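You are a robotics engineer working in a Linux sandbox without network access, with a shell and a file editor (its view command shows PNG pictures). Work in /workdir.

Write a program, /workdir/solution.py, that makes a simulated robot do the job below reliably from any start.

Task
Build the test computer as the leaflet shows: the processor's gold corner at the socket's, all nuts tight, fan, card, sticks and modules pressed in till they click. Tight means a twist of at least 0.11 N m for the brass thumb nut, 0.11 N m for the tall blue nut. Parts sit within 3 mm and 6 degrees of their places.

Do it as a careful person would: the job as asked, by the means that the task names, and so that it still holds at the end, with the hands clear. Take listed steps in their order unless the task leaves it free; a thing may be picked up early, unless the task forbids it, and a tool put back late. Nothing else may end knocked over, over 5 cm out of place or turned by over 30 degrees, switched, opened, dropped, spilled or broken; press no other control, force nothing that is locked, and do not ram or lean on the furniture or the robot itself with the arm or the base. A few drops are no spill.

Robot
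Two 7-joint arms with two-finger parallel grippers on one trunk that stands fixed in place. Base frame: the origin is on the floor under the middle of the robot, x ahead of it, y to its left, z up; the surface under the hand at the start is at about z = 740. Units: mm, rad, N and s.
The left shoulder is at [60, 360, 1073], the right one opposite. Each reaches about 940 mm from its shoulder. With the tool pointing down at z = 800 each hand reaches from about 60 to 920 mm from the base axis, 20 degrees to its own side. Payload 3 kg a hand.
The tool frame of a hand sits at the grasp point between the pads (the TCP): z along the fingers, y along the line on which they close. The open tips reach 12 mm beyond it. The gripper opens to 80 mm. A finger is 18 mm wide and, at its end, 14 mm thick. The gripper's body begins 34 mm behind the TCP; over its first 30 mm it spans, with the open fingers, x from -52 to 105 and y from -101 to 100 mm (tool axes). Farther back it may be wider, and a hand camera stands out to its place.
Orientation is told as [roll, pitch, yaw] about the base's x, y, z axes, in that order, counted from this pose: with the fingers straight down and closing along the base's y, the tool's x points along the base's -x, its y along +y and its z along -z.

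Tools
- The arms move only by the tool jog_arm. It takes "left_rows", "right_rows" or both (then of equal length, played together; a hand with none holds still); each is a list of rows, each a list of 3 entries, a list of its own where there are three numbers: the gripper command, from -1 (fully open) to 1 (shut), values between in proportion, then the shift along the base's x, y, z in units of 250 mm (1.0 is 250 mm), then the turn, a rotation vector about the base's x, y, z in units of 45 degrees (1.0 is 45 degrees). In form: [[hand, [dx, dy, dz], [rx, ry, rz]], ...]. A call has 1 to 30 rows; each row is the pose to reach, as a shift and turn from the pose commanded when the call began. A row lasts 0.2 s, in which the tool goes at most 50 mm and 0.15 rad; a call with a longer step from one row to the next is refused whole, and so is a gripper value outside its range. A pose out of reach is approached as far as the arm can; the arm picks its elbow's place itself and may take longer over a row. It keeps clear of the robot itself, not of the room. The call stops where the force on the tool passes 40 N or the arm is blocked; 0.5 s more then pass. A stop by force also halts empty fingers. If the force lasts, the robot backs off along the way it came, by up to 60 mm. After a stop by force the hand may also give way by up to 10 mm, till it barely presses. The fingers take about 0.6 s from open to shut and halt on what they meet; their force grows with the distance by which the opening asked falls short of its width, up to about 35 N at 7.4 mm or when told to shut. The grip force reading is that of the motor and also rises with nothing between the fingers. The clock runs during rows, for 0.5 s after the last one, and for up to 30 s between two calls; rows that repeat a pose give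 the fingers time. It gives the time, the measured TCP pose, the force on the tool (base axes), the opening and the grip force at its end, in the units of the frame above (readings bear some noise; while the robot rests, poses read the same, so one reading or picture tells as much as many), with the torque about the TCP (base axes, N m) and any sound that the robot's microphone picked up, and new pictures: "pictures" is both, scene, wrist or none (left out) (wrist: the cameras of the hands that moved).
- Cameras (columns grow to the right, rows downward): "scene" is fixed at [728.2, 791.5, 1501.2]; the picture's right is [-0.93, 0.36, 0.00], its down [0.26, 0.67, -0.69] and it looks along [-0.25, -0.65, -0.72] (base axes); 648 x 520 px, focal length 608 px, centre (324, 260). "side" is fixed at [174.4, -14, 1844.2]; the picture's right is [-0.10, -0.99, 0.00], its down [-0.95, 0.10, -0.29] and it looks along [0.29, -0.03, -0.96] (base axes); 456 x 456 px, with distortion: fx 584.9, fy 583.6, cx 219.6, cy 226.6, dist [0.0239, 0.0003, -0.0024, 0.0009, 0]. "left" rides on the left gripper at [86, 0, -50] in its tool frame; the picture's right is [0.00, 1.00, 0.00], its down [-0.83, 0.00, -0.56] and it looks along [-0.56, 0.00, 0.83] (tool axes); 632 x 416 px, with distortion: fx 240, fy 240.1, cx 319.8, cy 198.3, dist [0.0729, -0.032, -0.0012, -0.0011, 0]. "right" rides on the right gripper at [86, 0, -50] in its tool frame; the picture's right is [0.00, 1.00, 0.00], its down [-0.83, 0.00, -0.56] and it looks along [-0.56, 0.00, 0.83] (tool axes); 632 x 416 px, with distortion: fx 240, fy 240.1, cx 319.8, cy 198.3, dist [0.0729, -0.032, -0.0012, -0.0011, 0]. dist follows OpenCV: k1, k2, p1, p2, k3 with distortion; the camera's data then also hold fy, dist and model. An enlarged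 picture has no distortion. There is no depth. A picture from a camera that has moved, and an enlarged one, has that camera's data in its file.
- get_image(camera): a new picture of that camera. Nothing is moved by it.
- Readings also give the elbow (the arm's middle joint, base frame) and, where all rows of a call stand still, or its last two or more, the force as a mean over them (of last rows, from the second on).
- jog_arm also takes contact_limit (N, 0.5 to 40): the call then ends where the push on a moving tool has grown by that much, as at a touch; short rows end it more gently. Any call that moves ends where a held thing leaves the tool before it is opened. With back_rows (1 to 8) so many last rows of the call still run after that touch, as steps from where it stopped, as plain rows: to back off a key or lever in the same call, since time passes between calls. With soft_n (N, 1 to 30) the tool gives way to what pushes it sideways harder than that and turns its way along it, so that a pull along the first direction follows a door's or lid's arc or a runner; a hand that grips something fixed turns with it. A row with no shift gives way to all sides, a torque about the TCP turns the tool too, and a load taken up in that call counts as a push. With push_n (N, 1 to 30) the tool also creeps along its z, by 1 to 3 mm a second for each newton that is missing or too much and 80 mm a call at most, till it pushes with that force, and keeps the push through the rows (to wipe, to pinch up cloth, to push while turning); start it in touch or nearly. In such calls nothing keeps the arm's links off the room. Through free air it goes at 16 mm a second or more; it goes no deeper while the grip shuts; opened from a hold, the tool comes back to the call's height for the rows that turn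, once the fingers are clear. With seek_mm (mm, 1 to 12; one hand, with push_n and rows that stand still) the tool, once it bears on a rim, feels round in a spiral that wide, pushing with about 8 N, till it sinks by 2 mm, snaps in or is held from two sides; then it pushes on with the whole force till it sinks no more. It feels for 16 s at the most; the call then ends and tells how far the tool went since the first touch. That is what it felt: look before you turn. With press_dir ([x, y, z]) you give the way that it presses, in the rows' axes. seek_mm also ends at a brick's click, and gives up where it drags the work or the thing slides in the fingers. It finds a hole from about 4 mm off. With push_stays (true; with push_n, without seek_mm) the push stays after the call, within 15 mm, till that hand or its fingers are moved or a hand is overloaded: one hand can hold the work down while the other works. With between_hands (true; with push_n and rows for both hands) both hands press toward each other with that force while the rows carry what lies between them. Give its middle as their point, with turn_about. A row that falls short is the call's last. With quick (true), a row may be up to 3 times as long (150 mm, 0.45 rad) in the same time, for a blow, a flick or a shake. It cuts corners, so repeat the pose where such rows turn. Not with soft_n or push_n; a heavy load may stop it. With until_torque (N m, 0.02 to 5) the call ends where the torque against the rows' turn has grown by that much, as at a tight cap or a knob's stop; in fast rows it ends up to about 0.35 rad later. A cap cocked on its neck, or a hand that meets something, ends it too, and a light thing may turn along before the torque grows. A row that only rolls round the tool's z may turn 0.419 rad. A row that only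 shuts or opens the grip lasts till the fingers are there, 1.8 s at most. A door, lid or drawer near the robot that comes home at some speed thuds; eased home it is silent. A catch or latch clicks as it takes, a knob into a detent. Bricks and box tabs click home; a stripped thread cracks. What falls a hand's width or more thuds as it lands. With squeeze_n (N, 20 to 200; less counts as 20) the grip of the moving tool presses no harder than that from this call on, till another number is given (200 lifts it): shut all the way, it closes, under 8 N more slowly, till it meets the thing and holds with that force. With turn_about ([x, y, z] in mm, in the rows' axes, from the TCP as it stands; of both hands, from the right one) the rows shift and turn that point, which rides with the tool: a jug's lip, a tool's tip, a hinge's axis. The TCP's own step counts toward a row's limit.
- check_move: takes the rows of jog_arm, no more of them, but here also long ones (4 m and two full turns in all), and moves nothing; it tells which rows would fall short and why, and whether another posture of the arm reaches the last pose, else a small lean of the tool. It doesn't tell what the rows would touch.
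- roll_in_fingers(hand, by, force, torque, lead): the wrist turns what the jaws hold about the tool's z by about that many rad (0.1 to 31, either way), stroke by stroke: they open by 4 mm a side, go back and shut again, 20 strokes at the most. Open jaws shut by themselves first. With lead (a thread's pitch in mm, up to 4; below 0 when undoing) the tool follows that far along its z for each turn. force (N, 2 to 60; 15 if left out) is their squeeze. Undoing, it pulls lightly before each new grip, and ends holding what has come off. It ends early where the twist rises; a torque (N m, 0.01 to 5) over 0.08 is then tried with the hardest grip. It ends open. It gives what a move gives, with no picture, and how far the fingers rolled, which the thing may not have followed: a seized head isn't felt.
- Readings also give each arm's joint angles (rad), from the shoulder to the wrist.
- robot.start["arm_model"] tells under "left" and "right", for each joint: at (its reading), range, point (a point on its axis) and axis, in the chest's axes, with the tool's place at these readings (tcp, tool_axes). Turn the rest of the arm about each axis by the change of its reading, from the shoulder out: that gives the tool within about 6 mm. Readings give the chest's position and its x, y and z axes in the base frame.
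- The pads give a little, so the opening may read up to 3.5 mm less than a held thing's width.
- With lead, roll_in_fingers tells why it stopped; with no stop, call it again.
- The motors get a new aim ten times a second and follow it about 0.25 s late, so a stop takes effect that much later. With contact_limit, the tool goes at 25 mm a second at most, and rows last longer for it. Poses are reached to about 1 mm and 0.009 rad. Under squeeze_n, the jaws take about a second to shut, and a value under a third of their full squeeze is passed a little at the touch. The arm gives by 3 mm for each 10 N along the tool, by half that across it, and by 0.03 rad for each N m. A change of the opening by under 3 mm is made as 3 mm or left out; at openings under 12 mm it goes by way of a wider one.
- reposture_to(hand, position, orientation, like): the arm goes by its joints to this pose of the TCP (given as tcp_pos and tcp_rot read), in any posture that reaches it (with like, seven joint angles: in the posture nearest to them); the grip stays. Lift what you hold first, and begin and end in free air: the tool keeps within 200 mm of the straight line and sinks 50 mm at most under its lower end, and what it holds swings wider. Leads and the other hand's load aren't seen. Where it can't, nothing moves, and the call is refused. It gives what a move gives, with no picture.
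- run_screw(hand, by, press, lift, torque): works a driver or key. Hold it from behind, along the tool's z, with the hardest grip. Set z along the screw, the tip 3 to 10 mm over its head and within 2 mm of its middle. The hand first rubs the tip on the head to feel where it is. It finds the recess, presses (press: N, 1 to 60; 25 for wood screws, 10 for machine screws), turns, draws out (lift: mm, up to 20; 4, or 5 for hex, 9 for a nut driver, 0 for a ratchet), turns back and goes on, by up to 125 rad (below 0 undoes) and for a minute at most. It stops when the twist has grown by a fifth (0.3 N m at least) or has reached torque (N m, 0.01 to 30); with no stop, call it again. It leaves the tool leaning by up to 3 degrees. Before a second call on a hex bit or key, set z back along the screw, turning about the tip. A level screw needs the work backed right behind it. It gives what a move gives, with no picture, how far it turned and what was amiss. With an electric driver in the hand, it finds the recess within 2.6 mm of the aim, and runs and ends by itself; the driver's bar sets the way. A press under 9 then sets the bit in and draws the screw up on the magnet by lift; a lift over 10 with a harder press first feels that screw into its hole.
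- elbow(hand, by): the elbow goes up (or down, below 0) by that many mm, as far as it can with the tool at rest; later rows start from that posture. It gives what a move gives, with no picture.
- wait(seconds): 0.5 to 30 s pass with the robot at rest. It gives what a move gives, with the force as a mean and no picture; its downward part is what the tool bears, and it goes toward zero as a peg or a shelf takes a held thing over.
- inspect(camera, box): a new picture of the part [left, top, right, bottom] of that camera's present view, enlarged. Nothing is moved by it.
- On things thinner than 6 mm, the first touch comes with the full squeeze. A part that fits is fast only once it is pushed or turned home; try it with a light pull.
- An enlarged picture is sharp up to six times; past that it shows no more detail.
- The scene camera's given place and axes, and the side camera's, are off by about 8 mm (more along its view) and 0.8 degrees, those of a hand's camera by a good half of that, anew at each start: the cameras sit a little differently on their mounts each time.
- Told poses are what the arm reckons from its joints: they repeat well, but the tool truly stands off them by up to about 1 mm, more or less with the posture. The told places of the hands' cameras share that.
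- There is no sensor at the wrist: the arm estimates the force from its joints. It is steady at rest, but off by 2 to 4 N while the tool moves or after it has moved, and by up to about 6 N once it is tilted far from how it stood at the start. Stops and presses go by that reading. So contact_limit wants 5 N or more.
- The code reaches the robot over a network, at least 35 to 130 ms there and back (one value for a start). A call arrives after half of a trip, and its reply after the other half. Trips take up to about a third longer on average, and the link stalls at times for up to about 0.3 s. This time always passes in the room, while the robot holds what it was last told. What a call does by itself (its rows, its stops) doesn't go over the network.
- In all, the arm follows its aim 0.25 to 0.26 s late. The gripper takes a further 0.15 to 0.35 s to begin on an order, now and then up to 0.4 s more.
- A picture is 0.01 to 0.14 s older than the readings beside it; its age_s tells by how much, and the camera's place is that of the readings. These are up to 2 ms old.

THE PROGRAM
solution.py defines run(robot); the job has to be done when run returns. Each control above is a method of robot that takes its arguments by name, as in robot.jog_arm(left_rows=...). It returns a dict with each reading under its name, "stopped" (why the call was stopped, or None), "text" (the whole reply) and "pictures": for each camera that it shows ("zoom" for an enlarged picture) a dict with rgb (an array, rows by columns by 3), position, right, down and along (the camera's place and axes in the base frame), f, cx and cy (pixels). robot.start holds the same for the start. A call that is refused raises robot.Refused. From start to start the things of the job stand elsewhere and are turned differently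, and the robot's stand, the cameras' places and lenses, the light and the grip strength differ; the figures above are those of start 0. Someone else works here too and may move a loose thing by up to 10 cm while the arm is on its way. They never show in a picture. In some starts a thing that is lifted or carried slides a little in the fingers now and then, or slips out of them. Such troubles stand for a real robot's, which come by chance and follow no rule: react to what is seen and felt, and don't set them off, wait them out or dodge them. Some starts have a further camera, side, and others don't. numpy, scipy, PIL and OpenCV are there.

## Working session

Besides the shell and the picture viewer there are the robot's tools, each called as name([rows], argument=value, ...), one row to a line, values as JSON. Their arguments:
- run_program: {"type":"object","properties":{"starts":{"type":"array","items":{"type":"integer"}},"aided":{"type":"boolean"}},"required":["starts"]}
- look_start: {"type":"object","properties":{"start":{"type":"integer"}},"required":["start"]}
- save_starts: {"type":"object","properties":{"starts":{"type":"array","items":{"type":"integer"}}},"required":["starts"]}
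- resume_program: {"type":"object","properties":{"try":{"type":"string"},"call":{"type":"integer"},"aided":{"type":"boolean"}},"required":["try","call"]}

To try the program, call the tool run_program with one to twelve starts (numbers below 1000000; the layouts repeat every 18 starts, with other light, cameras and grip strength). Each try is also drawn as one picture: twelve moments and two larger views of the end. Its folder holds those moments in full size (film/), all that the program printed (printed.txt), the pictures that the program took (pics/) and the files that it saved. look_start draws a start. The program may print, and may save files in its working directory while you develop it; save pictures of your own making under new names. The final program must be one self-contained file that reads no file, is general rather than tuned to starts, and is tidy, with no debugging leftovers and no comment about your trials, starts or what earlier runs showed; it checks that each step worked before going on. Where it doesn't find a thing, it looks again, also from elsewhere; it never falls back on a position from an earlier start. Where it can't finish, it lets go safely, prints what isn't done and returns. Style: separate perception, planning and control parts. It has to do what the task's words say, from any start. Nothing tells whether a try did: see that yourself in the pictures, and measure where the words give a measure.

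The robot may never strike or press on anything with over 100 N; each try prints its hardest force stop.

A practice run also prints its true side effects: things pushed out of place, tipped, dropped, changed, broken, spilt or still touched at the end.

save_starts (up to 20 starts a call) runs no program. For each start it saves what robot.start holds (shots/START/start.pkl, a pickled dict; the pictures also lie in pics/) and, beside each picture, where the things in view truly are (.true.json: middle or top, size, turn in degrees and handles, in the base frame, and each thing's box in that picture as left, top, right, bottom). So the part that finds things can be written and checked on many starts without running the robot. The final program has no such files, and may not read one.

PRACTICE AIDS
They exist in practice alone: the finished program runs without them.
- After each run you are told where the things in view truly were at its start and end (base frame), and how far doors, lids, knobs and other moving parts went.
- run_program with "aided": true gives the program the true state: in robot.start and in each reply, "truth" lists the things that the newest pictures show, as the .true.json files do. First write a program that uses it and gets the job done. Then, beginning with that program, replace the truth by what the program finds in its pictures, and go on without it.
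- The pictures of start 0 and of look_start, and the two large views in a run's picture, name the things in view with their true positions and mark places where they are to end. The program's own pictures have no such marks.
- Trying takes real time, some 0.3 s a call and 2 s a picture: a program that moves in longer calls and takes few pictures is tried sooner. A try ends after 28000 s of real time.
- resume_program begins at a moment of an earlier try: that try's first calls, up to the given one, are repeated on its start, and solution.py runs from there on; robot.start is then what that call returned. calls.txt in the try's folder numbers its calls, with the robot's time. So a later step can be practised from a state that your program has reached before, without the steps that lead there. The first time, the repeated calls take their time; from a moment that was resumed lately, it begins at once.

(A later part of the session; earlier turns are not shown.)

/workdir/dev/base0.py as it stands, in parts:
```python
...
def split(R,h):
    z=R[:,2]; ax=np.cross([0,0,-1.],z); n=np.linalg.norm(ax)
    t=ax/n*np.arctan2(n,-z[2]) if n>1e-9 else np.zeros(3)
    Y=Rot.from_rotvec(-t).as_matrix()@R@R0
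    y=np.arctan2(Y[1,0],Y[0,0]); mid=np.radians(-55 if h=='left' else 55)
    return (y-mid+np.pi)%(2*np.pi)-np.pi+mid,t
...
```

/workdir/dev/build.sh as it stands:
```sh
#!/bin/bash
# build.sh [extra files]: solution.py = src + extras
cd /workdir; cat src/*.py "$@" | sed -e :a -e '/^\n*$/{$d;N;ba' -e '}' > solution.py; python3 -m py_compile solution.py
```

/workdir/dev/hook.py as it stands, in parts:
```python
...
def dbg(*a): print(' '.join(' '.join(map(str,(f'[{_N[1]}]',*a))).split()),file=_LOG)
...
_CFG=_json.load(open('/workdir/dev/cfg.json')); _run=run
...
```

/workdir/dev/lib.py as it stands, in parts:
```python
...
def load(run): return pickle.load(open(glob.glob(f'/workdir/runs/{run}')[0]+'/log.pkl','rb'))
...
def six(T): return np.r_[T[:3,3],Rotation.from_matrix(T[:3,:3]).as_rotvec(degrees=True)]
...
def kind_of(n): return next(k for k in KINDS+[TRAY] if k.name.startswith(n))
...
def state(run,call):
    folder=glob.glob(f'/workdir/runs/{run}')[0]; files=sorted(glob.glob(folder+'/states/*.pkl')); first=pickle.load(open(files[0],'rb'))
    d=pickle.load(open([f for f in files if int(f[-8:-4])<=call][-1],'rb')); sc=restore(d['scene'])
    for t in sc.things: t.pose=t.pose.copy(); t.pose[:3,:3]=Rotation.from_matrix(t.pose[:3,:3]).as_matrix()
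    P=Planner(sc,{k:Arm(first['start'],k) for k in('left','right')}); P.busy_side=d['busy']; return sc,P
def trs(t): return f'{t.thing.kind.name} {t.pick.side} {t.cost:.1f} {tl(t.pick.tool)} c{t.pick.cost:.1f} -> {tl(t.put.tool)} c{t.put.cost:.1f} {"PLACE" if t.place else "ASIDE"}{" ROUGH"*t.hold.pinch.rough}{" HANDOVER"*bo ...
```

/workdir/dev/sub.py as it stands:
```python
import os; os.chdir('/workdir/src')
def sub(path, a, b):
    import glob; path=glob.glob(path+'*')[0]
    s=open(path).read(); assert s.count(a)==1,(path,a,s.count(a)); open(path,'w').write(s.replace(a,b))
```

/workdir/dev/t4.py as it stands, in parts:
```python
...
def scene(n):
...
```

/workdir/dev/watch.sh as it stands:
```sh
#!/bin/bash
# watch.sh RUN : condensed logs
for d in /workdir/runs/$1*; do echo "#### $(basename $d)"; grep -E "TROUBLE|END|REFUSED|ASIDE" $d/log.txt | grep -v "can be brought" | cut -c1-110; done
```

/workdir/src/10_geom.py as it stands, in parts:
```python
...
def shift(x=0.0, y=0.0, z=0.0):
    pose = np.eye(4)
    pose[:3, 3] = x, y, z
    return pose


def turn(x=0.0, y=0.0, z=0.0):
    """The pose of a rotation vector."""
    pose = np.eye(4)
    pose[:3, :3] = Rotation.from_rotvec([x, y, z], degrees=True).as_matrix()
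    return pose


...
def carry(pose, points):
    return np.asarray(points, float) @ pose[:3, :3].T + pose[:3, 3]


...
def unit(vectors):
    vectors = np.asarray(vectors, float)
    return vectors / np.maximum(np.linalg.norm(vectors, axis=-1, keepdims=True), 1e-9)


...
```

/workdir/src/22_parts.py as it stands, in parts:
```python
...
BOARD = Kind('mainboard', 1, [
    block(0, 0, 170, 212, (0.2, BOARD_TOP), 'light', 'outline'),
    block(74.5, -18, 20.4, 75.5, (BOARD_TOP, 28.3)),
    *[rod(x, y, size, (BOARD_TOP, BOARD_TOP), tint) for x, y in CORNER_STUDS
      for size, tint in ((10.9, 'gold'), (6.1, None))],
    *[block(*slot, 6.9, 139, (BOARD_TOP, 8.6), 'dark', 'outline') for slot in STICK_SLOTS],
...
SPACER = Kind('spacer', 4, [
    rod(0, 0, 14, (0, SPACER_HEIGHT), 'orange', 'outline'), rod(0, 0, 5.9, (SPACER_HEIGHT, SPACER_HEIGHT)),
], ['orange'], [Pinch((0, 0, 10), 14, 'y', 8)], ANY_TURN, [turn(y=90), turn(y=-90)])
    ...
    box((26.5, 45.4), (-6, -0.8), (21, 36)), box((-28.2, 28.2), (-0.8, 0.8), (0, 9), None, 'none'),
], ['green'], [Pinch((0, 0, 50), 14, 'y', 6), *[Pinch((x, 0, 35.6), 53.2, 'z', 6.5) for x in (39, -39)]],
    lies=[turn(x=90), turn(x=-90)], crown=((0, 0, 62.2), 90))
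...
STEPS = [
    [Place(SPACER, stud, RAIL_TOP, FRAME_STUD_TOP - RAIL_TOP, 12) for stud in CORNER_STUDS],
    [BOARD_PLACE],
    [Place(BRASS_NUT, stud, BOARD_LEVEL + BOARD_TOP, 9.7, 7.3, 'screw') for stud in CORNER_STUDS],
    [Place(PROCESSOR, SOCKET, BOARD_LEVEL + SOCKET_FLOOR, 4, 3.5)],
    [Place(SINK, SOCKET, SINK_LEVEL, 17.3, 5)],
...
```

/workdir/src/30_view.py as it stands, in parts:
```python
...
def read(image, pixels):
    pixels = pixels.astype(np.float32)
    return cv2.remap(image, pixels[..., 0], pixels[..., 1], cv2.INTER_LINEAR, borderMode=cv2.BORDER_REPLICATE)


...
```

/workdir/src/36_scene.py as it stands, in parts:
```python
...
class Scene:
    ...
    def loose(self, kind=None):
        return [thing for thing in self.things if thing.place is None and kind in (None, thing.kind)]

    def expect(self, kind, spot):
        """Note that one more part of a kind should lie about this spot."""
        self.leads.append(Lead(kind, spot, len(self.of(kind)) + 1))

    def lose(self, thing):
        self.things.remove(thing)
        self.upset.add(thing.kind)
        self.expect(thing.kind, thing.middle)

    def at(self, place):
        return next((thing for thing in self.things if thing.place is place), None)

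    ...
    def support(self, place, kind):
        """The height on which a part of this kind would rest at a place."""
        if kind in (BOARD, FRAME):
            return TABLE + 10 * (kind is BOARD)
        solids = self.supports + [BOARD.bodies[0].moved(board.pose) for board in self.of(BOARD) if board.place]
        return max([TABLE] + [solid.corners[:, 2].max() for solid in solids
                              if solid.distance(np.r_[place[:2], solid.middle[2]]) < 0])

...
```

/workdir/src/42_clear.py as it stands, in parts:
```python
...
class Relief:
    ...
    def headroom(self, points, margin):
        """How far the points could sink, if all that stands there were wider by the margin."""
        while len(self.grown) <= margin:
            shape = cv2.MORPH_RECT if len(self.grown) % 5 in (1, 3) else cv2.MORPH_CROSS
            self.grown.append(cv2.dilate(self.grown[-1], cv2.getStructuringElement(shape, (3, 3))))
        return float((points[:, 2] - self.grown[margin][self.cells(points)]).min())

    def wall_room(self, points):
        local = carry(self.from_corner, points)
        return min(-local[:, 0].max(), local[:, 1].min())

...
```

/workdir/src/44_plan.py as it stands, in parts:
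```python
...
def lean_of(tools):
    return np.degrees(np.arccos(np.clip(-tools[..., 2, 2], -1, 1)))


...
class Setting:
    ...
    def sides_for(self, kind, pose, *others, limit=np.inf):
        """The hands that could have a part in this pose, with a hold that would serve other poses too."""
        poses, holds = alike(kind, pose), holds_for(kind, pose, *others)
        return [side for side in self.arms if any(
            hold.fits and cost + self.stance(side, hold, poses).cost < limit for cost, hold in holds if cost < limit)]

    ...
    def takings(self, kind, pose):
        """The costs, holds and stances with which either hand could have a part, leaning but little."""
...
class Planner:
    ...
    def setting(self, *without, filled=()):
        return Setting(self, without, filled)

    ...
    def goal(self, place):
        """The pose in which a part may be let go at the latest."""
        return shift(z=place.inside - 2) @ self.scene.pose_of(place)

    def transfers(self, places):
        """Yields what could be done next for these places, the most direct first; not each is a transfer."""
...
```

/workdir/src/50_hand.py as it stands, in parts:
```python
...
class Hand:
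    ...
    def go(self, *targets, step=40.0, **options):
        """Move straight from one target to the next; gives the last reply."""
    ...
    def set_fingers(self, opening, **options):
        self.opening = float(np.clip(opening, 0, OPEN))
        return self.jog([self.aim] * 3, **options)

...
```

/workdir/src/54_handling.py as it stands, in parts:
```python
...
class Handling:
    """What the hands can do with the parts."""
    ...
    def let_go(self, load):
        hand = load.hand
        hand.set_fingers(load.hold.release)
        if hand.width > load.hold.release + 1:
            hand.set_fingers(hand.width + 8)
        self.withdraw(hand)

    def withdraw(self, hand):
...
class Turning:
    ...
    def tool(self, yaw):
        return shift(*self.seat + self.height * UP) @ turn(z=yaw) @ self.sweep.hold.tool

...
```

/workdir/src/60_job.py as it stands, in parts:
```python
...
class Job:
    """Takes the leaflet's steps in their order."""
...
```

```bash
cd /workdir; cat > /tmp/p.py <<'EOF'
exec(open('/workdir/dev/sub.py').read())
sub('54',"""            hand.set_fingers(load.hold.release)
            self.scene.lose(thing)

    def seat""","""            hand.set_fingers(load.hold.release)
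            self.scene.lose(thing)
            self.scene.expect(thing.kind, carry(load.origin, thing.kind.middle))

    def seat""")
EOF
python3 /tmp/p.py
cat > dev/t8.py <<'EOF'
# synthetic lying parts: t8.py RUN call kind n
exec(open('/workdir/dev/lib.py').read())
run,k=sys.argv[1],kind_of(sys.argv[2]); rg=np.random.default_rng(int(sys.argv[3]))
call=int(next(l for l in open(glob.glob(f'/workdir/runs/{run}')[0]+'/log.txt') if '== '+k.name in l).split(']')[0][1:])
for i in range(int(sys.argv[4])):
    sc,P=state(run,call); places=[p for ps in STEPS for p in ps if p.kind is k and not sc.at(p)]; t0=time.time()
    th=sc.loose(k)[0]; S=P.setting(th); m=th.middle
    while True:
        xy=m[:2]+rg.normal(0,70,2); rest=k.rests[rg.integers(1,len(k.rests))]
        pose=shift(*xy,sc.support(xy,k))@turn(z=rg.uniform(0,360))@rest
        if S.relief.headroom(carry(pose,k.skin),1)>-0.5 and S.relief.wall_room(carry(pose,k.skin))>0: break
    th.pose=pose; print(k.name,(th.middle-sc.tray[:3,3]).round(),six(pose)[3:].round())
    for t in P.transfers(places):
        if t.thing:
            print('  ',trs(t),round(time.time()-t0),flush=True)
            if t.handover: print('     ',round(t.handover.cost,1),six(t.handover.part@t.hold.tool)[:3].round(),lean_of(t.handover.part@t.hold.tool).round(),lean_of(t.handover.part@t.handover.hold.tool).round(),t.handover.hold.tool[:3,3].round())
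            break
    else: print('   NONE',round(time.time()-t0))
EOF
(timeout 550 python3 dev/t8.py 025_start101 net 1 8 > /tmp/a.txt 2>&1 &) ; timeout 500 python3 dev/t8.py 025_start101 mem 1 8; sleep 10; cat /tmp/a.txt
```

```text
memory stick [168. -61.   3.] [-109.  -31. -109.]
   memory stick right 3.5 (624,-233,774 y90 p0) c0.2 -> (620,62,817 y-270 p-0) c2.0 PLACE [ 0.  52.  29.5] 1
memory stick [  95. -155.    3.] [-47. -81. -47.]
   memory stick right 3.5 (624,-233,774 y90 p0) c0.2 -> (620,62,817 y-270 p-0) c2.0 PLACE [ 0.  52.  29.5] 0
memory stick [-76. -50.   8.] [-102.   40.  102.]
   memory stick right 3.5 (624,-233,774 y90 p0) c0.2 -> (620,62,817 y-270 p-0) c2.0 PLACE [ 0.  52.  29.5] 0
memory stick [ 231. -103.    3.] [ 64. -72.  64.]
   memory stick right 3.5 (624,-233,774 y90 p0) c0.2 -> (620,62,817 y-270 p-0) c2.0 PLACE [ 0.  52.  29.5] 0
memory stick [220. -26.   3.] [-97. -46. -97.]
   memory stick right 3.5 (624,-233,774 y90 p0) c0.2 -> (620,62,817 y-270 p-0) c2.0 PLACE [ 0.  52.  29.5] 0
memory stick [  94. -157.    3.] [ 79. -63.  79.]
   memory stick right 3.5 (624,-233,774 y90 p0) c0.2 -> (620,62,817 y-270 p-0) c2.0 PLACE [ 0.  52.  29.5] 0
memory stick [ 213. -108.    3.] [-122.  -11. -122.]
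   memory stick right 3.5 (624,-233,774 y90 p0) c0.2 -> (620,62,817 y-270 p-0) c2.0 PLACE [ 0.  52.  29.5] 0
memory stick [142. -43.   3.] [  9. -90.   9.]
   memory stick right 3.5 (624,-233,774 y90 p0) c0.2 -> (620,62,817 y-270 p-0) c2.0 PLACE [ 0.  52.  29.5] 0
network card [-62.  84.  21.] [70. 68. 68.]
   network card right 22.3 (524,-203,767 y88 p-20) c12.4 -> (573,102,839 y-180 p-16) c3.1 PLACE HANDOVER [-41.2   6.1  35.6] 1
      1.6 [497. -16. 993.] 36.0 60.0 [ 0.  0. 50.]
network card [-148.   94.    7.] [  23. -115. -115.]
   network card left 11.6 (435,-151,753 y20 p0) c2.9 -> (419,-130,753 y-120 p0) c1.2 ASIDE ROUGH [-0.   5.7 31.1] 1
network card [172.  24.   7.] [ -11.  122. -122.]
   NONE 1
network card [-151.   17.    7.] [-57. -86.  86.]
   network card left 15.7 (424,-209,754 y-70 p0) c5.3 -> (417,-124,754 y-90 p0) c0.9 ASIDE ROUGH [21.3 -7.3 31.1] 2
network card [-63.  86.  21.] [ -36. -106.  106.]
   network card right 11.7 (549,-186,761 y-217 p-20) c1.8 -> (573,102,839 y-180 p-20) c3.1 PLACE HANDOVER [-39.    0.   35.6] 1
      2.2 [524. -15. 983.] 48.0 48.0 [ 0.  0. 50.]
network card [-65.  92.  21.] [ 11. 122. 122.]
   network card right 18.5 (560,-156,767 y-10 p16) c6.7 -> (573,102,839 y0 p12) c2.5 PLACE HANDOVER [-40.8   6.2  35.6] 1
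      5.2 [601.   1. 986.] 59.0 35.0 [ 0.  0. 50.]
network card [-53.  77.  21.] [-83. -42.  42.]
   network card right 15.0 (503,-197,761 y53 p-20) c5.1 -> (573,102,839 y-180 p-20) c3.1 PLACE HANDOVER [-39.    0.   35.6] 1
      2.2 [524. -15. 983.] 48.0 48.0 [ 0.  0. 50.]
network card [-75.  89.  21.] [  22. -116. -116.]
   network card left 14.0 (470,-166,761 y-159 p24) c3.4 -> (573,102,839 y0 p-20) c4.1 PLACE HANDOVER [39.   0.  35.6] 1
      1.1 [495.  17. 985.] 49.0 49.0 [ 0.  0. 50.]
```

```bash
cd /workdir; python3 - <<'EOF'
import re
s=open('dev/t8.py').read()
s=s.replace("th=sc.loose(k)[0]; S=","th=sc.loose(k)[0]; [sc.things.remove(o) for o in sc.loose(k)[1:]]; S=")
s=s.replace("    for t in P.transfers(places):","    print('   takings',len(S.takings(k,pose)),S.sides_for(k,pose),[sum(x[2].side==s for x in S.takings(k,P.goal(places[0]))) for s in P.arms])\n    for t in P.transfers(places):")
open('dev/t8.py','w').write(s)
EOF
(timeout 550 python3 dev/t8.py 025_start101 net 1 4 > /tmp/a.txt 2>&1 &) ; timeout 500 python3 dev/t8.py 025_start101 mem 1 8; sleep 1; cat /tmp/a.txt; grep tray runs/025_start101/log.txt | head -2
```

```text
memory stick [168. -61.   3.] [-109.  -31. -109.]
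   takings 16 ['right'] [25, 25]
   memory stick right 10.1 (730,-273,753 y-58 p2) c1.0 -> (620,62,816 y-90 p0) c2.0 PLACE HANDOVER [  9.7 -39.7  17. ] 3
      3.0 [520.  -7. 985.] 57.0 33.0 [ 0. 52. 28.]
memory stick [  95. -155.    3.] [-47. -81. -47.]
   takings 8 ['right'] [25, 25]
   memory stick right 9.7 (644,-419,753 y29 p2) c0.7 -> (620,62,816 y-90 p0) c2.0 PLACE HANDOVER [  9.7 -39.7  17. ] 1
      3.0 [520.  -7. 985.] 57.0 33.0 [ 0. 52. 28.]
memory stick [-76. -50.   8.] [-102.   40.  102.]
   takings 4 ['right'] [25, 25]
   memory stick right 14.7 (535,-266,758 y47 p2) c6.9 -> (620,62,816 y-90 p0) c2.0 PLACE HANDOVER [ -9.7 -40.3  17. ] 1
      1.8 [600.  -8. 988.] 45.0 45.0 [ 0. 52. 28.]
memory stick [ 231. -103.    3.] [ 64. -72.  64.]
   takings 5 ['right'] [25, 25]
   memory stick right 13.7 (775,-344,753 y-7 p2) c0.2 -> (620,-42,816 y-90 p4) c2.1 PLACE HANDOVER [ 9.7 39.7 17. ] 1
      7.4 [600.  -7. 985.] 33.0 57.0 [  0. -52.  28.]
memory stick [220. -26.   3.] [-97. -46. -97.]
   takings 0 [] [25, 25]
   memory stick right 25.3 (778,-252,753 y-240 p0) c14.4 -> (422,-144,753 y60 p0) c1.8 ASIDE ROUGH [ 10.2 -31.6  15.5] 1
memory stick [  94. -157.    3.] [ 79. -63.  79.]
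   takings 12 ['right'] [25, 25]
   memory stick right 12.7 (717,-394,753 y13 p2) c0.1 -> (620,62,816 y-90 p4) c2.1 PLACE HANDOVER [  9.7 -40.3  17. ] 1
      6.5 [520.  -4. 991.] 33.0 57.0 [ 0. 52. 28.]
memory stick [ 213. -108.    3.] [-122.  -11. -122.]
   takings 0 [] [25, 25]
   memory stick right 21.7 (803,-393,753 y-30 p0) c0.4 -> (412,-106,753 y-210 p0) c2.4 ASIDE ROUGH [10.1 39.6 16.5] 1
memory stick [142. -43.   3.] [  9. -90.   9.]
   takings 8 ['right'] [25, 25]
   memory stick right 9.3 (734,-327,753 y-258 p2) c0.3 -> (620,62,816 y-90 p0) c2.0 PLACE HANDOVER [  9.7 -39.7  17. ] 1
      3.0 [520.  -7. 985.] 57.0 33.0 [ 0. 52. 28.]
network card [-62.  84.  21.] [70. 68. 68.]
   takings 41 ['left', 'right'] [26, 26]
   network card right 22.3 (524,-203,767 y88 p-20) c12.4 -> (573,102,839 y-180 p-16) c3.1 PLACE HANDOVER [-41.2   6.1  35.6] 1
      1.6 [497. -16. 993.] 36.0 60.0 [ 0.  0. 50.]
network card [-148.   94.    7.] [  23. -115. -115.]
   takings 8 ['left', 'right'] [26, 26]
   network card left 11.6 (435,-151,753 y20 p0) c2.9 -> (419,-130,753 y-120 p0) c1.2 ASIDE ROUGH [-0.   5.7 31.1] 1
network card [172.  24.   7.] [ -11.  122. -122.]
   takings 0 [] [26, 26]
   NONE 1
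network card [-151.   17.    7.] [-57. -86.  86.]
   takings 8 ['left', 'right'] [26, 26]
   network card left 15.7 (424,-209,754 y-70 p0) c5.3 -> (417,-124,754 y-90 p0) c0.9 ASIDE ROUGH [21.3 -7.3 31.1] 2
[20] id v8 tray 0.67 [ 583.4 -245.3 740. ] yaw 0 tilt 0
[20] tray [ 583.42 -245.35 740. 0. 0. -0.12]
```

```bash
cd /workdir; cat > /tmp/p.py <<'EOF'
exec(open('/workdir/dev/sub.py').read())
sub('22',"53.2, 'z', 6.5)","53.2, 'z', 9)")
EOF
python3 /tmp/p.py;  timeout 550 python3 dev/t8.py 025_start101 net 1 4
cat > dev/eA.py <<'EOF'


# experiment: drop things; cfg "drop": kinds, "skip": step indices
for _i in sorted(_CFG.get('skip',[]),reverse=True): del STEPS[_i]
_DROP=list(_CFG.get('drop',[])); _seat=Handling.seat
def _dropping(self,load,place,planned):
    n=next((n for n in _DROP if load.thing.kind.name.startswith(n)),None)
    if n and (load.thing.kind.count==1 or len(self.scene.loose(load.thing.kind))==1):
        _DROP.remove(n); h=load.hand; rg=np.random.default_rng(int(abs(h.position).sum()*1000))
        up=rg.choice([2,10,25,45,70]); h.go(shift(z=up)@h.aim)
        if up>60: h.go(shift(*unit((planned[:3,3]-h.position)*(1,1,0))*rg.uniform(0,60))@h.aim)
        dbg('DROP',n,up); h.set_fingers(min(80,load.hold.pinch.width+8)); h.go(shift(z=40)@h.aim); h.set_fingers(0)
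    return _seat(self,load,place,planned)
Handling.seat=_dropping
_take=Job.take_step
def _going_on(self,places):
    try: _take(self,places)
    except Trouble as e:
        dbg('GAVEUP',e); self.scene.leads.clear()
        if places[0].kind in(SPACER,BOARD): raise
Job.take_step=_going_on
MOST_TROUBLES=6
EOF
echo '{"skip":[2,3,4,5,6],"drop":["spacer","mem","net","red","purple","yellow"]}' > dev/cfg.json; dev/build.sh dev/hook.py dev/eA.py; sed -i 's/TROUBLE|END|REFUSED|ASIDE/TROUBLE|END|REFUSED|ASIDE|DROP|GAVEUP|HANDOVER|resolve/' dev/watch.sh
```

```text
network card [-62.  84.  21.] [70. 68. 68.]
   takings 44 ['left', 'right'] [26, 26]
   network card right 19.8 (524,-205,769 y-92 p8) c6.0 -> (573,102,839 y0 p16) c2.5 PLACE HANDOVER [-43.2   8.5  35.6] 2
      5.0 [501. -16. 982.] 58.0 34.0 [ 0.  0. 50.]
network card [-148.   94.    7.] [  23. -115. -115.]
   takings 39 ['left', 'right'] [26, 26]
   network card left 12.0 (396,-162,754 y-158 p12) c2.9 -> (573,102,839 y0 p-16) c3.6 PLACE HANDOVER [40.6  7.3 35.6] 1
      1.2 [498.  15. 986.] 47.0 47.0 [ 0.  0. 50.]
network card [172.  24.   7.] [ -11.  122. -122.]
   takings 4 ['right'] [26, 26]
   network card right 28.4 (714,-234,755 y11 p-24) c16.0 -> (573,102,839 y0 p-16) c4.4 PLACE HANDOVER [42.7 -8.2 35.6] 1
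      1.5 [496. -18. 997.] 36.0 60.0 [ 0.  0. 50.]
network card [-151.   17.    7.] [-57. -86.  86.]
   takings 44 ['left', 'right'] [26, 26]
   network card left 15.0 (412,-193,754 y-67 p-12) c4.8 -> (573,102,839 y0 p-16) c3.6 PLACE HANDOVER [40.6 -7.3 35.6] 1
      2.4 [522.  16. 983.] 59.0 35.0 [ 0.  0. 50.]
```

run_program(starts=[108,116,118,125], aided=true)

```text
start 108: the program ran to its end; ended at 1432 s after 777 calls; force stops 2, the hardest at 49 N; side effects: none; picture: runs/026_start108/film.png
truly, at the start (base frame, mm): small mainboard middle [594.0, 414.0, 769.0], turned 40.0 degrees; orange board spacer middle [519.0, 255.0, 747.0], turned 14.0 degrees; orange board spacer middle [687.0, 189.0, 747.0], turned -91.0 degrees; orange board spacer middle [483.0, 198.0, 747.0], turned 45.0 degrees; small processor middle [573.0, -160.0, 757.0], turned -90.0 degrees; heat sink middle [474.0, -277.0, 755.0], turned -102.0 degrees; brass thumb nut middle [549.0, 182.0, 747.0], turned 173.0 degrees; brass thumb nut middle [439.0, 43.0, 747.0], turned -76.0 degrees; brass thumb nut middle [458.0, 104.0, 747.0], turned 125.0 degrees; brass thumb nut middle [499.0, 10.0, 747.0], turned 23.0 degrees; tall blue nut middle [430.0, -81.0, 749.0], turned -16.0 degrees; tall blue nut middle [448.0, -34.0, 749.0], turned -148.0 degrees; white sink fan middle [564.0, -283.0, 752.0], turned 117.0 degrees; blue memory stick middle [717.0, -285.0, 762.0], turned -90.0 degrees; blue memory stick middle [675.0, -285.0, 762.0], turned -90.0 degrees; green network card middle [675.0, -152.0, 776.0], turned -90.0 degrees
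truly, at the end (base frame, mm): small mainboard middle [506.0, 150.0, 781.0], turned 174.0 degrees; orange board spacer middle [736.0, 131.0, 775.0], turned -18.0 degrees; orange board spacer middle [629.0, -28.0, 775.0], turned -100.0 degrees; orange board spacer middle [503.0, 57.0, 775.0], turned 108.0 degrees; small processor middle [573.0, -160.0, 757.0], turned -90.0 degrees; heat sink middle [474.0, -277.0, 755.0], turned -102.0 degrees; brass thumb nut middle [549.0, 182.0, 747.0], turned 173.0 degrees; brass thumb nut middle [427.0, 40.0, 747.0], turned -66.0 degrees; brass thumb nut middle [458.0, 104.0, 747.0], turned 125.0 degrees; brass thumb nut middle [475.0, 65.0, 747.0], turned 48.0 degrees; tall blue nut middle [430.0, -84.0, 748.0], turned -84.0 degrees; tall blue nut middle [438.0, -32.0, 748.0], turned 138.0 degrees; white sink fan middle [470.0, -145.0, 747.0], turned 120.0 degrees; blue memory stick middle [471.0, -7.0, 743.0], turned -71.0 degrees; blue memory stick middle [475.0, 197.0, 768.0], turned 173.0 degrees; green network card middle [678.0, -174.0, 753.0], turned 90.0 degrees
Trouble: the spacer is not in its place.
Trouble: the memory stick is not in its place.
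Trouble: the memory stick is not in its place.
Trouble: the left hand did not arrive: stopped in row 13 (left hand): the force on the tool passed its limit at 43 N (the readings are from after the stop); the commanded pose is now the measured one.
Trouble: the fingers met something at the memory stick.
Trouble: the fingers met something at the memory stick.
Trouble: the fingers met something at the memory stick.
Trouble: the build is not where it was.
Trouble: the build is not where it was.
Trouble: the build is not where it was.
Trouble: the build is not where it was.
Trouble: the build is not where it was.
Trouble: the build is not where it was.
Trouble: the build is not where it was.
Trouble: the build is not where it was.
Trouble: the build is not where it was.
Trouble: the build is not where it was.
Trouble: the build is not where it was.
Trouble: the build is not where it was.
Trouble: the build is not where it was.
Trouble: the build is not where it was.
Trouble: the build is not where it was.
Trouble: the build is not where it was.
Trouble: the build is not where it was.
Trouble: the build is not where it was.
Trouble: the fingers met something at the yellow module.
Trouble: the right hand did not arrive: out of reach.
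Trouble: the right hand did not arrive: out of reach.
Trouble: the right hand did not arrive: out of reach.
Trouble: the right hand did not arrive: out of reach.
Trouble: the right hand did not arrive: stopped in row 19 (right hand): the force on the tool passed its limit at 49 N (the readings are from after the stop); the commanded pose is now the measured one.
Not done: memory stick, memory stick, network card, red module, purple module, yellow module

start 116: the program ran to its end; ended at 2415 s after 1421 calls; force stops 0; side effects: none; picture: runs/026_start116/film.png
truly, at the start (base frame, mm): small mainboard middle [738.0, 298.0, 772.0], turned 93.0 degrees; orange board spacer middle [593.0, 97.0, 747.0], turned 107.0 degrees; orange board spacer middle [541.0, 351.0, 747.0], turned -45.0 degrees; orange board spacer middle [549.0, -62.0, 747.0], turned 50.0 degrees; small processor middle [674.0, -213.0, 757.0], turned -89.0 degrees; heat sink middle [574.0, -272.0, 755.0], turned 89.0 degrees; brass thumb nut middle [567.0, 227.0, 747.0], turned 164.0 degrees; brass thumb nut middle [524.0, 73.0, 747.0], turned -57.0 degrees; brass thumb nut middle [582.0, -121.0, 747.0], turned -98.0 degrees; brass thumb nut middle [599.0, -71.0, 747.0], turned 38.0 degrees; tall blue nut middle [538.0, -131.0, 749.0], turned -118.0 degrees; tall blue nut middle [598.0, -181.0, 749.0], turned 18.0 degrees; white sink fan middle [665.0, -310.0, 752.0], turned -88.0 degrees; blue memory stick middle [817.0, -335.0, 762.0], turned -90.0 degrees; blue memory stick middle [775.0, -335.0, 762.0], turned -90.0 degrees; green network card middle [775.0, -202.0, 776.0], turned -90.0 degrees
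truly, at the end (base frame, mm): small mainboard middle [725.0, -21.0, 798.0], turned -90.0 degrees; orange board spacer middle [648.0, -116.0, 775.0], turned 51.0 degrees; orange board spacer middle [800.0, -117.0, 775.0], turned -14.0 degrees; orange board spacer middle [650.0, 76.0, 775.0], turned -56.0 degrees; orange board spacer middle [802.0, 75.0, 775.0], turned 155.0 degrees; small processor middle [674.0, -213.0, 757.0], turned -89.0 degrees; heat sink middle [574.0, -272.0, 755.0], turned 89.0 degrees; brass thumb nut middle [567.0, 227.0, 747.0], turned 164.0 degrees; brass thumb nut middle [524.0, 73.0, 747.0], turned -57.0 degrees; brass thumb nut middle [582.0, -121.0, 747.0], turned -98.0 degrees; brass thumb nut middle [599.0, -71.0, 747.0], turned 38.0 degrees; tall blue nut middle [538.0, -131.0, 749.0], turned -118.0 degrees; tall blue nut middle [598.0, -181.0, 749.0], turned 18.0 degrees; white sink fan middle [665.0, -310.0, 752.0], turned -88.0 degrees; blue memory stick middle [679.0, -39.0, 803.0], turned -90.0 degrees; blue memory stick middle [771.0, -40.0, 803.0], turned -90.0 degrees
Trouble: the spacer is not in its place.
Trouble: the memory stick is not in its place.
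Trouble: the network card is not in its place.
Trouble: the red module is not in its place.
Trouble: the purple module is not in its place.
Trouble: the yellow module slipped out of the fingers.
Not done: yellow module

start 118: the program ran to its end; ended at 3623 s after 1867 calls; force stops 0; side effects: none; picture: runs/026_start118/film.png
truly, at the start (base frame, mm): small mainboard middle [740.0, 210.0, 772.0], turned -2.0 degrees; orange board spacer middle [597.0, 26.0, 747.0], turned 100.0 degrees; orange board spacer middle [626.0, 264.0, 747.0], turned -132.0 degrees; orange board spacer middle [611.0, 70.0, 747.0], turned -154.0 degrees; orange board spacer middle [553.0, -62.0, 747.0], turned 94.0 degrees; small processor middle [673.0, -310.0, 757.0], turned -90.0 degrees; heat sink middle [558.0, -426.0, 755.0], turned 90.0 degrees; brass thumb nut middle [683.0, 43.0, 747.0], turned -144.0 degrees; brass thumb nut middle [546.0, -130.0, 747.0], turned 20.0 degrees; brass thumb nut middle [602.0, -32.0, 747.0], turned -5.0 degrees; brass thumb nut middle [590.0, -177.0, 747.0], turned 93.0 degrees; tall blue nut middle [538.0, -187.0, 749.0], turned 66.0 degrees; tall blue nut middle [587.0, -312.0, 749.0], turned -8.0 degrees; white sink fan middle [671.0, -378.0, 752.0], turned -90.0 degrees; blue memory stick middle [817.0, -435.0, 762.0], turned -90.0 degrees; blue memory stick middle [775.0, -435.0, 762.0], turned -90.0 degrees
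truly, at the end (base frame, mm): small mainboard middle [725.0, -119.0, 798.0], turned -90.0 degrees; orange board spacer middle [802.0, -216.0, 775.0], turned 39.0 degrees; orange board spacer middle [650.0, -216.0, 775.0], turned -87.0 degrees; orange board spacer middle [801.0, -24.0, 775.0], turned 145.0 degrees; orange board spacer middle [650.0, -24.0, 775.0], turned 110.0 degrees; small processor middle [668.0, -309.0, 757.0], turned -93.0 degrees; heat sink middle [558.0, -426.0, 755.0], turned 90.0 degrees; brass thumb nut middle [683.0, 43.0, 747.0], turned -144.0 degrees; brass thumb nut middle [546.0, -130.0, 747.0], turned 20.0 degrees; brass thumb nut middle [602.0, -32.0, 747.0], turned -5.0 degrees; brass thumb nut middle [590.0, -177.0, 747.0], turned 93.0 degrees; tall blue nut middle [538.0, -187.0, 749.0], turned 66.0 degrees; tall blue nut middle [587.0, -312.0, 749.0], turned -8.0 degrees; white sink fan middle [671.0, -378.0, 752.0], turned -90.0 degrees; blue memory stick middle [679.0, -137.0, 803.0], turned -90.0 degrees; blue memory stick middle [771.0, -137.0, 803.0], turned -90.0 degrees
Trouble: the spacer is not in its place.
Trouble: the memory stick is not in its place.
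Trouble: the network card is not in its place.
Trouble: the right hand did not arrive: out of reach.
Trouble: no network card can be brought to its place.
Trouble: no network card can be brought to its place.
Trouble: no network card can be brought to its place.
Trouble: no network card can be brought to its place.
Trouble: the red module is not in its place.
Trouble: the purple module is not in its place.
Trouble: the yellow module is not in its place.
Not done: network card, red module, purple module, yellow module

start 125: the program ran to its end; ended at 4033 s after 2065 calls; force stops 0; side effects: none; picture: runs/026_start125/film.png
truly, at the start (base frame, mm): small mainboard middle [617.0, 428.0, 768.0], turned 145.0 degrees; orange board spacer middle [642.0, 190.0, 747.0], turned -166.0 degrees; orange board spacer middle [476.0, 325.0, 747.0], turned 133.0 degrees; orange board spacer middle [552.0, 347.0, 747.0], turned 119.0 degrees; orange board spacer middle [559.0, 169.0, 747.0], turned -64.0 degrees; small processor middle [623.0, -160.0, 757.0], turned -90.0 degrees; heat sink middle [521.0, -254.0, 755.0], turned 100.0 degrees; brass thumb nut middle [499.0, 208.0, 747.0], turned 101.0 degrees; brass thumb nut middle [490.0, 87.0, 747.0], turned 169.0 degrees; brass thumb nut middle [495.0, -54.0, 747.0], turned -23.0 degrees; brass thumb nut middle [554.0, 93.0, 747.0], turned -55.0 degrees; tall blue nut middle [547.0, -29.0, 749.0], turned 113.0 degrees; tall blue nut middle [496.0, -149.0, 749.0], turned -131.0 degrees; white sink fan middle [612.0, -265.0, 752.0], turned -87.0 degrees; blue memory stick middle [767.0, -285.0, 762.0], turned -90.0 degrees; blue memory stick middle [725.0, -285.0, 762.0], turned -90.0 degrees
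truly, at the end (base frame, mm): small mainboard middle [676.0, 33.0, 798.0], turned -90.0 degrees; orange board spacer middle [600.0, -62.0, 775.0], turned -131.0 degrees; orange board spacer middle [752.0, 129.0, 775.0], turned 119.0 degrees; orange board spacer middle [600.0, 130.0, 775.0], turned 43.0 degrees; orange board spacer middle [752.0, -62.0, 775.0], turned -168.0 degrees; small processor middle [623.0, -160.0, 757.0], turned -90.0 degrees; heat sink middle [521.0, -254.0, 755.0], turned 100.0 degrees; brass thumb nut middle [499.0, 208.0, 747.0], turned 101.0 degrees; brass thumb nut middle [490.0, 87.0, 747.0], turned 169.0 degrees; brass thumb nut middle [495.0, -54.0, 747.0], turned -23.0 degrees; brass thumb nut middle [554.0, 93.0, 747.0], turned -55.0 degrees; tall blue nut middle [544.0, -31.0, 748.0], turned -179.0 degrees; tall blue nut middle [496.0, -149.0, 749.0], turned -131.0 degrees; white sink fan middle [612.0, -265.0, 752.0], turned -87.0 degrees; blue memory stick middle [788.0, -267.0, 751.0], turned -90.0 degrees; blue memory stick middle [721.0, 15.0, 803.0], turned -90.0 degrees
Trouble: the fingers did not get the spacer.
Trouble: the spacer is not in its place.
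Trouble: the memory stick is not in its place.
Trouble: the memory stick slipped out of the fingers.
Trouble: no memory stick can be brought to its place.
Trouble: no memory stick can be brought to its place.
Trouble: no memory stick can be brought to its place.
Trouble: no memory stick can be brought to its place.
Trouble: the network card is not in its place.
Trouble: the network card is not in its place.
Trouble: the build is not where it was.
Trouble: the build is not where it was.
Trouble: the build is not where it was.
Trouble: the build is not where it was.
Trouble: the red module is not in its place.
Trouble: the purple module is not in its place.
Trouble: the yellow module is not in its place.
Not done: memory stick, network card, purple module, yellow module
```

```bash
cd /workdir
dev/watch.sh 026_start116; dev/watch.sh 026_start108 | head -24
```

```text
#### 026_start116
[115] DROP spacer 10
[126] TROUBLE the spacer is not in its place
[139] resolve spacer True flat [540.9 351.2 747. ] tilt 0 true [([541.0, 351.0, 747.0], 0)]
[159] TRANSFER mainboard left 0.4 (739,266,772 y3 p0) -> (663,220,772 y-90 p0) ASIDE [ 0. 32. 15.5]
[190] resolve spacer True flat [685.2 362.4 747. ] tilt 0 true [([685.0, 363.0, 747.0], 0)]
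[279] DROP mem 25
[290] TROUBLE the memory stick is not in its place
[303] resolve memory stick True flat [ 816.7 -335. 762. ] tilt 0 true [([817.0, -335.0, 762.0], 0)]
[345] DROP net 70
[356] TROUBLE the network card is not in its place
[371] resolve network card True ASKEW [ 792.3 -224.7 756. ] tilt 90 true [([792.0, -225.0, 757.0], 90)]
[371] TRANSFER network card right 13.5 (810,-212,760 y30 p-0) -> (551,10,755 y-210 p-0) ASIDE ROUGH [21.2 6.3 
[399] resolve network card True flat [570.3 -0.3 747. ] tilt 90 true [([570.0, 0.0, 747.0], 90)]
[399] TRANSFER network card right 12.5 (536,21,754 y-205 p12) -> (724,53,839 y-180 p16) PLACE HANDOVER [40.6 7
[447] DROP red 25
[458] TROUBLE the red module is not in its place
[482] resolve red module True flat [ 666.8 -390.5 764.6] tilt 0 true []
[513] DROP purple 2
[524] TROUBLE the purple module is not in its place
[540] resolve purple module True flat [ 722.5 -290.4 767.8] tilt 0 true []
[584] DROP yellow 70
[589] TROUBLE the yellow module slipped out of the fingers
[621] resolve yellow module False ASKEW [592.1 -84.8 734.9] tilt 98 true [([599.0, -71.0, 747.0], 0)]
[630] resolve yellow module True ASKEW [ 655. -434.5 761.6] tilt 172 true []
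[630] TRANSFER yellow module right 3.3 (655,-434,775 y-260 p0) -> (571,-45,776 y30 p0) ASIDE ROUGH [-0.3 1.8 5
[682] resolve yellow module True ASKEW [573.1 -43.9 758.2] tilt 180 true []
[682] TRANSFER yellow module left 2.9 (573,-44,771 y30 p0) -> (571,0,772 y-30 p-0) ASIDE ROUGH [-0.1 0. 5.9]
[733] resolve yellow module True ASKEW [571.3 0.2 758.2] tilt 180 true []
[733] TRANSFER yellow module left 2.1 (571,0,771 y-30 p-0) -> (571,0,772 y-30 p0) ASIDE ROUGH [0.1 0. 5.9]
[786] resolve yellow module True ASKEW [570.9 -0.3 758.5] tilt 180 true []
[786] TRANSFER yellow module left 2.1 (571,-0,771 y-30 p-0) -> (571,0,772 y-30 p-0) ASIDE ROUGH [ 0.2 -0. 5.9]
[837] resolve yellow module True ASKEW [571.3 -0.5 758.4] tilt 180 true []
[837] TRANSFER yellow module left 2.1 (571,-0,771 y-30 p0) -> (571,0,772 y-30 p-0) ASIDE ROUGH [-0.1 -0. 5.9]
[886] resolve yellow module True ASKEW [570.2 -0.2 758.5] tilt 180 true []
[886] TRANSFER yellow module left 2.1 (570,-0,771 y-30 p0) -> (571,0,772 y-30 p0) ASIDE ROUGH [0.2 0. 5.9]
[937] resolve yellow module True ASKEW [569.9 -0.5 758.5] tilt 180 true []
[937] TRANSFER yellow module left 2.1 (570,-0,771 y-30 p-0) -> (571,0,772 y-30 p0) ASIDE ROUGH [ 0.1 -0. 5.9]
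[990] resolve yellow module True ASKEW [570.9 -0.1 758.3] tilt 180 true []
[990] TRANSFER yellow module left 2.1 (571,-0,771 y-30 p0) -> (571,0,772 y-30 p0) ASIDE ROUGH [0.1 0. 5.9]
[1041] resolve yellow module True ASKEW [570.8 -0.3 758.6] tilt 180 true []
[1041] TRANSFER yellow module left 2.1 (571,-0,771 y-30 p0) -> (571,0,772 y-30 p0) ASIDE ROUGH [ 0.2 -0. 5.9]
[1090] resolve yellow module True ASKEW [571.2 0.3 758.3] tilt 180 true []
[1090] TRANSFER yellow module left 2.1 (571,0,771 y-30 p-0) -> (571,0,772 y-30 p0) ASIDE ROUGH [ 0.1 -0. 5.9]
[1141] resolve yellow module True ASKEW [571. 0.7 758.2] tilt 180 true []
[1141] TRANSFER yellow module left 2.1 (571,1,771 y-30 p0) -> (571,0,772 y-30 p-0) ASIDE ROUGH [0.1 0. 5.9]
[1192] resolve yellow module True ASKEW [571. 0.5 758.4] tilt 180 true []
[1192] TRANSFER yellow module left 2.1 (571,1,771 y-30 p0) -> (571,0,772 y-30 p-0) ASIDE ROUGH [0.1 0. 5.9]
[1245] resolve yellow module True ASKEW [570.8 -0.3 758.5] tilt 180 true []
[1245] TRANSFER yellow module left 2.1 (571,-0,771 y-30 p-0) -> (571,0,772 y-30 p-0) ASIDE ROUGH [0.2 0. 5.9]
[1294] resolve yellow module True ASKEW [570.7 0.2 758.5] tilt 180 true []
[1294] TRANSFER yellow module left 2.1 (571,0,771 y-30 p0) -> (571,0,772 y-30 p-0) ASIDE ROUGH [ 0.2 -0. 5.9]
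[1345] resolve yellow module True ASKEW [571. 0.4 758.2] tilt 180 true []
[1345] TRANSFER yellow module left 2.1 (571,0,771 y-30 p0) -> (571,0,772 y-30 p-0) ASIDE ROUGH [0.1 0. 5.9]
[1396] resolve yellow module True ASKEW [571.1 0.6 758.4] tilt 180 true []
[1396] TRANSFER yellow module left 2.1 (571,1,771 y-30 p-0) -> (571,0,772 y-30 p0) ASIDE ROUGH [ 0.1 -0. 5.9]
[1419] GAVEUP the yellow module does not get to its place
[1421] END sim 2415 real 2245 cpu 387
#### 026_start108
[113] DROP spacer 2
[124] TROUBLE the spacer is not in its place
[138] resolve spacer True flat [482.9 198.2 747. ] tilt 0 true [([483.0, 198.0, 747.0], 0)]
[158] TRANSFER mainboard left 0.9 (569,394,772 y-50 p4) -> (649,278,772 y0 p8) ASIDE [ 0. 32. 15.5]
[189] resolve spacer True flat [558.6 403.1 747. ] tilt 0 true [([559.0, 403.0, 747.0], 0)]
[260] TROUBLE the memory stick is not in its place
[276] resolve memory stick True flat [671.7 11.8 801.9] tilt 0 true [([671.0, 12.0, 804.0], 0)]
[299] TROUBLE the memory stick is not in its place
[315] resolve memory stick True flat [673.5 8.8 806.6] tilt 10 true [([674.0, 9.0, 806.0], 10)]
[315] TRANSFER fan right 3.2 (565,-284,760 y28 p8) -> (471,-146,755 y30 p8) ASIDE [ 0. 0. 15.]
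[333] TRANSFER memory stick right 1.1 (718,-285,779 y90 p0) -> (501,-11,774 y90 p0) ASIDE ROUGH [-0. 0. 34.1]
[367] resolve memory stick True ASKEW [480. -8.6 748.9] tilt 95 true [([480.0, -9.0, 750.0], 113)]
[367] TRANSFER memory stick left 32.1 (674,-24,805 y40 p-0) -> (446,160,758 y-90 p0) ASIDE ROUGH [-0.8 32.2 14
[389] TROUBLE the left hand did not arrive: stopped in row 13 (left hand): the force on the tool passed its li
[406] resolve memory stick True ASKEW [474.8 197.3 768.5] tilt 94 true [([475.0, 197.0, 768.0], 92)]
[416] resolve memory stick True flat [471.6 -6.6 743.3] tilt 90 true [([471.0, -7.0, 743.0], 90)]
[416] TRANSFER memory stick left 6.9 (474,196,775 y-190 p-0) -> (472,169,765 y-90 p-0) ASIDE ROUGH [ 6.6 1.4 1
[420] TROUBLE the fingers met something at the memory stick
[430] resolve memory stick True ASKEW [474.5 197. 768.8] tilt 94 true [([475.0, 197.0, 768.0], 92)]
[430] TRANSFER memory stick left 6.1 (474,195,776 y-10 p0) -> (469,184,764 y-90 p0) ASIDE ROUGH [ 6.5 1.3 15. 
[433] TROUBLE the fingers met something at the memory stick
[443] resolve memory stick True ASKEW [474.7 197.2 768.9] tilt 94 true [([475.0, 197.0, 768.0], 92)]
[443] TRANSFER memory stick right 9.1 (474,196,776 y-190 p0) -> (469,94,764 y-240 p-0) ASIDE ROUGH [ 6.6 1.4 1
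```

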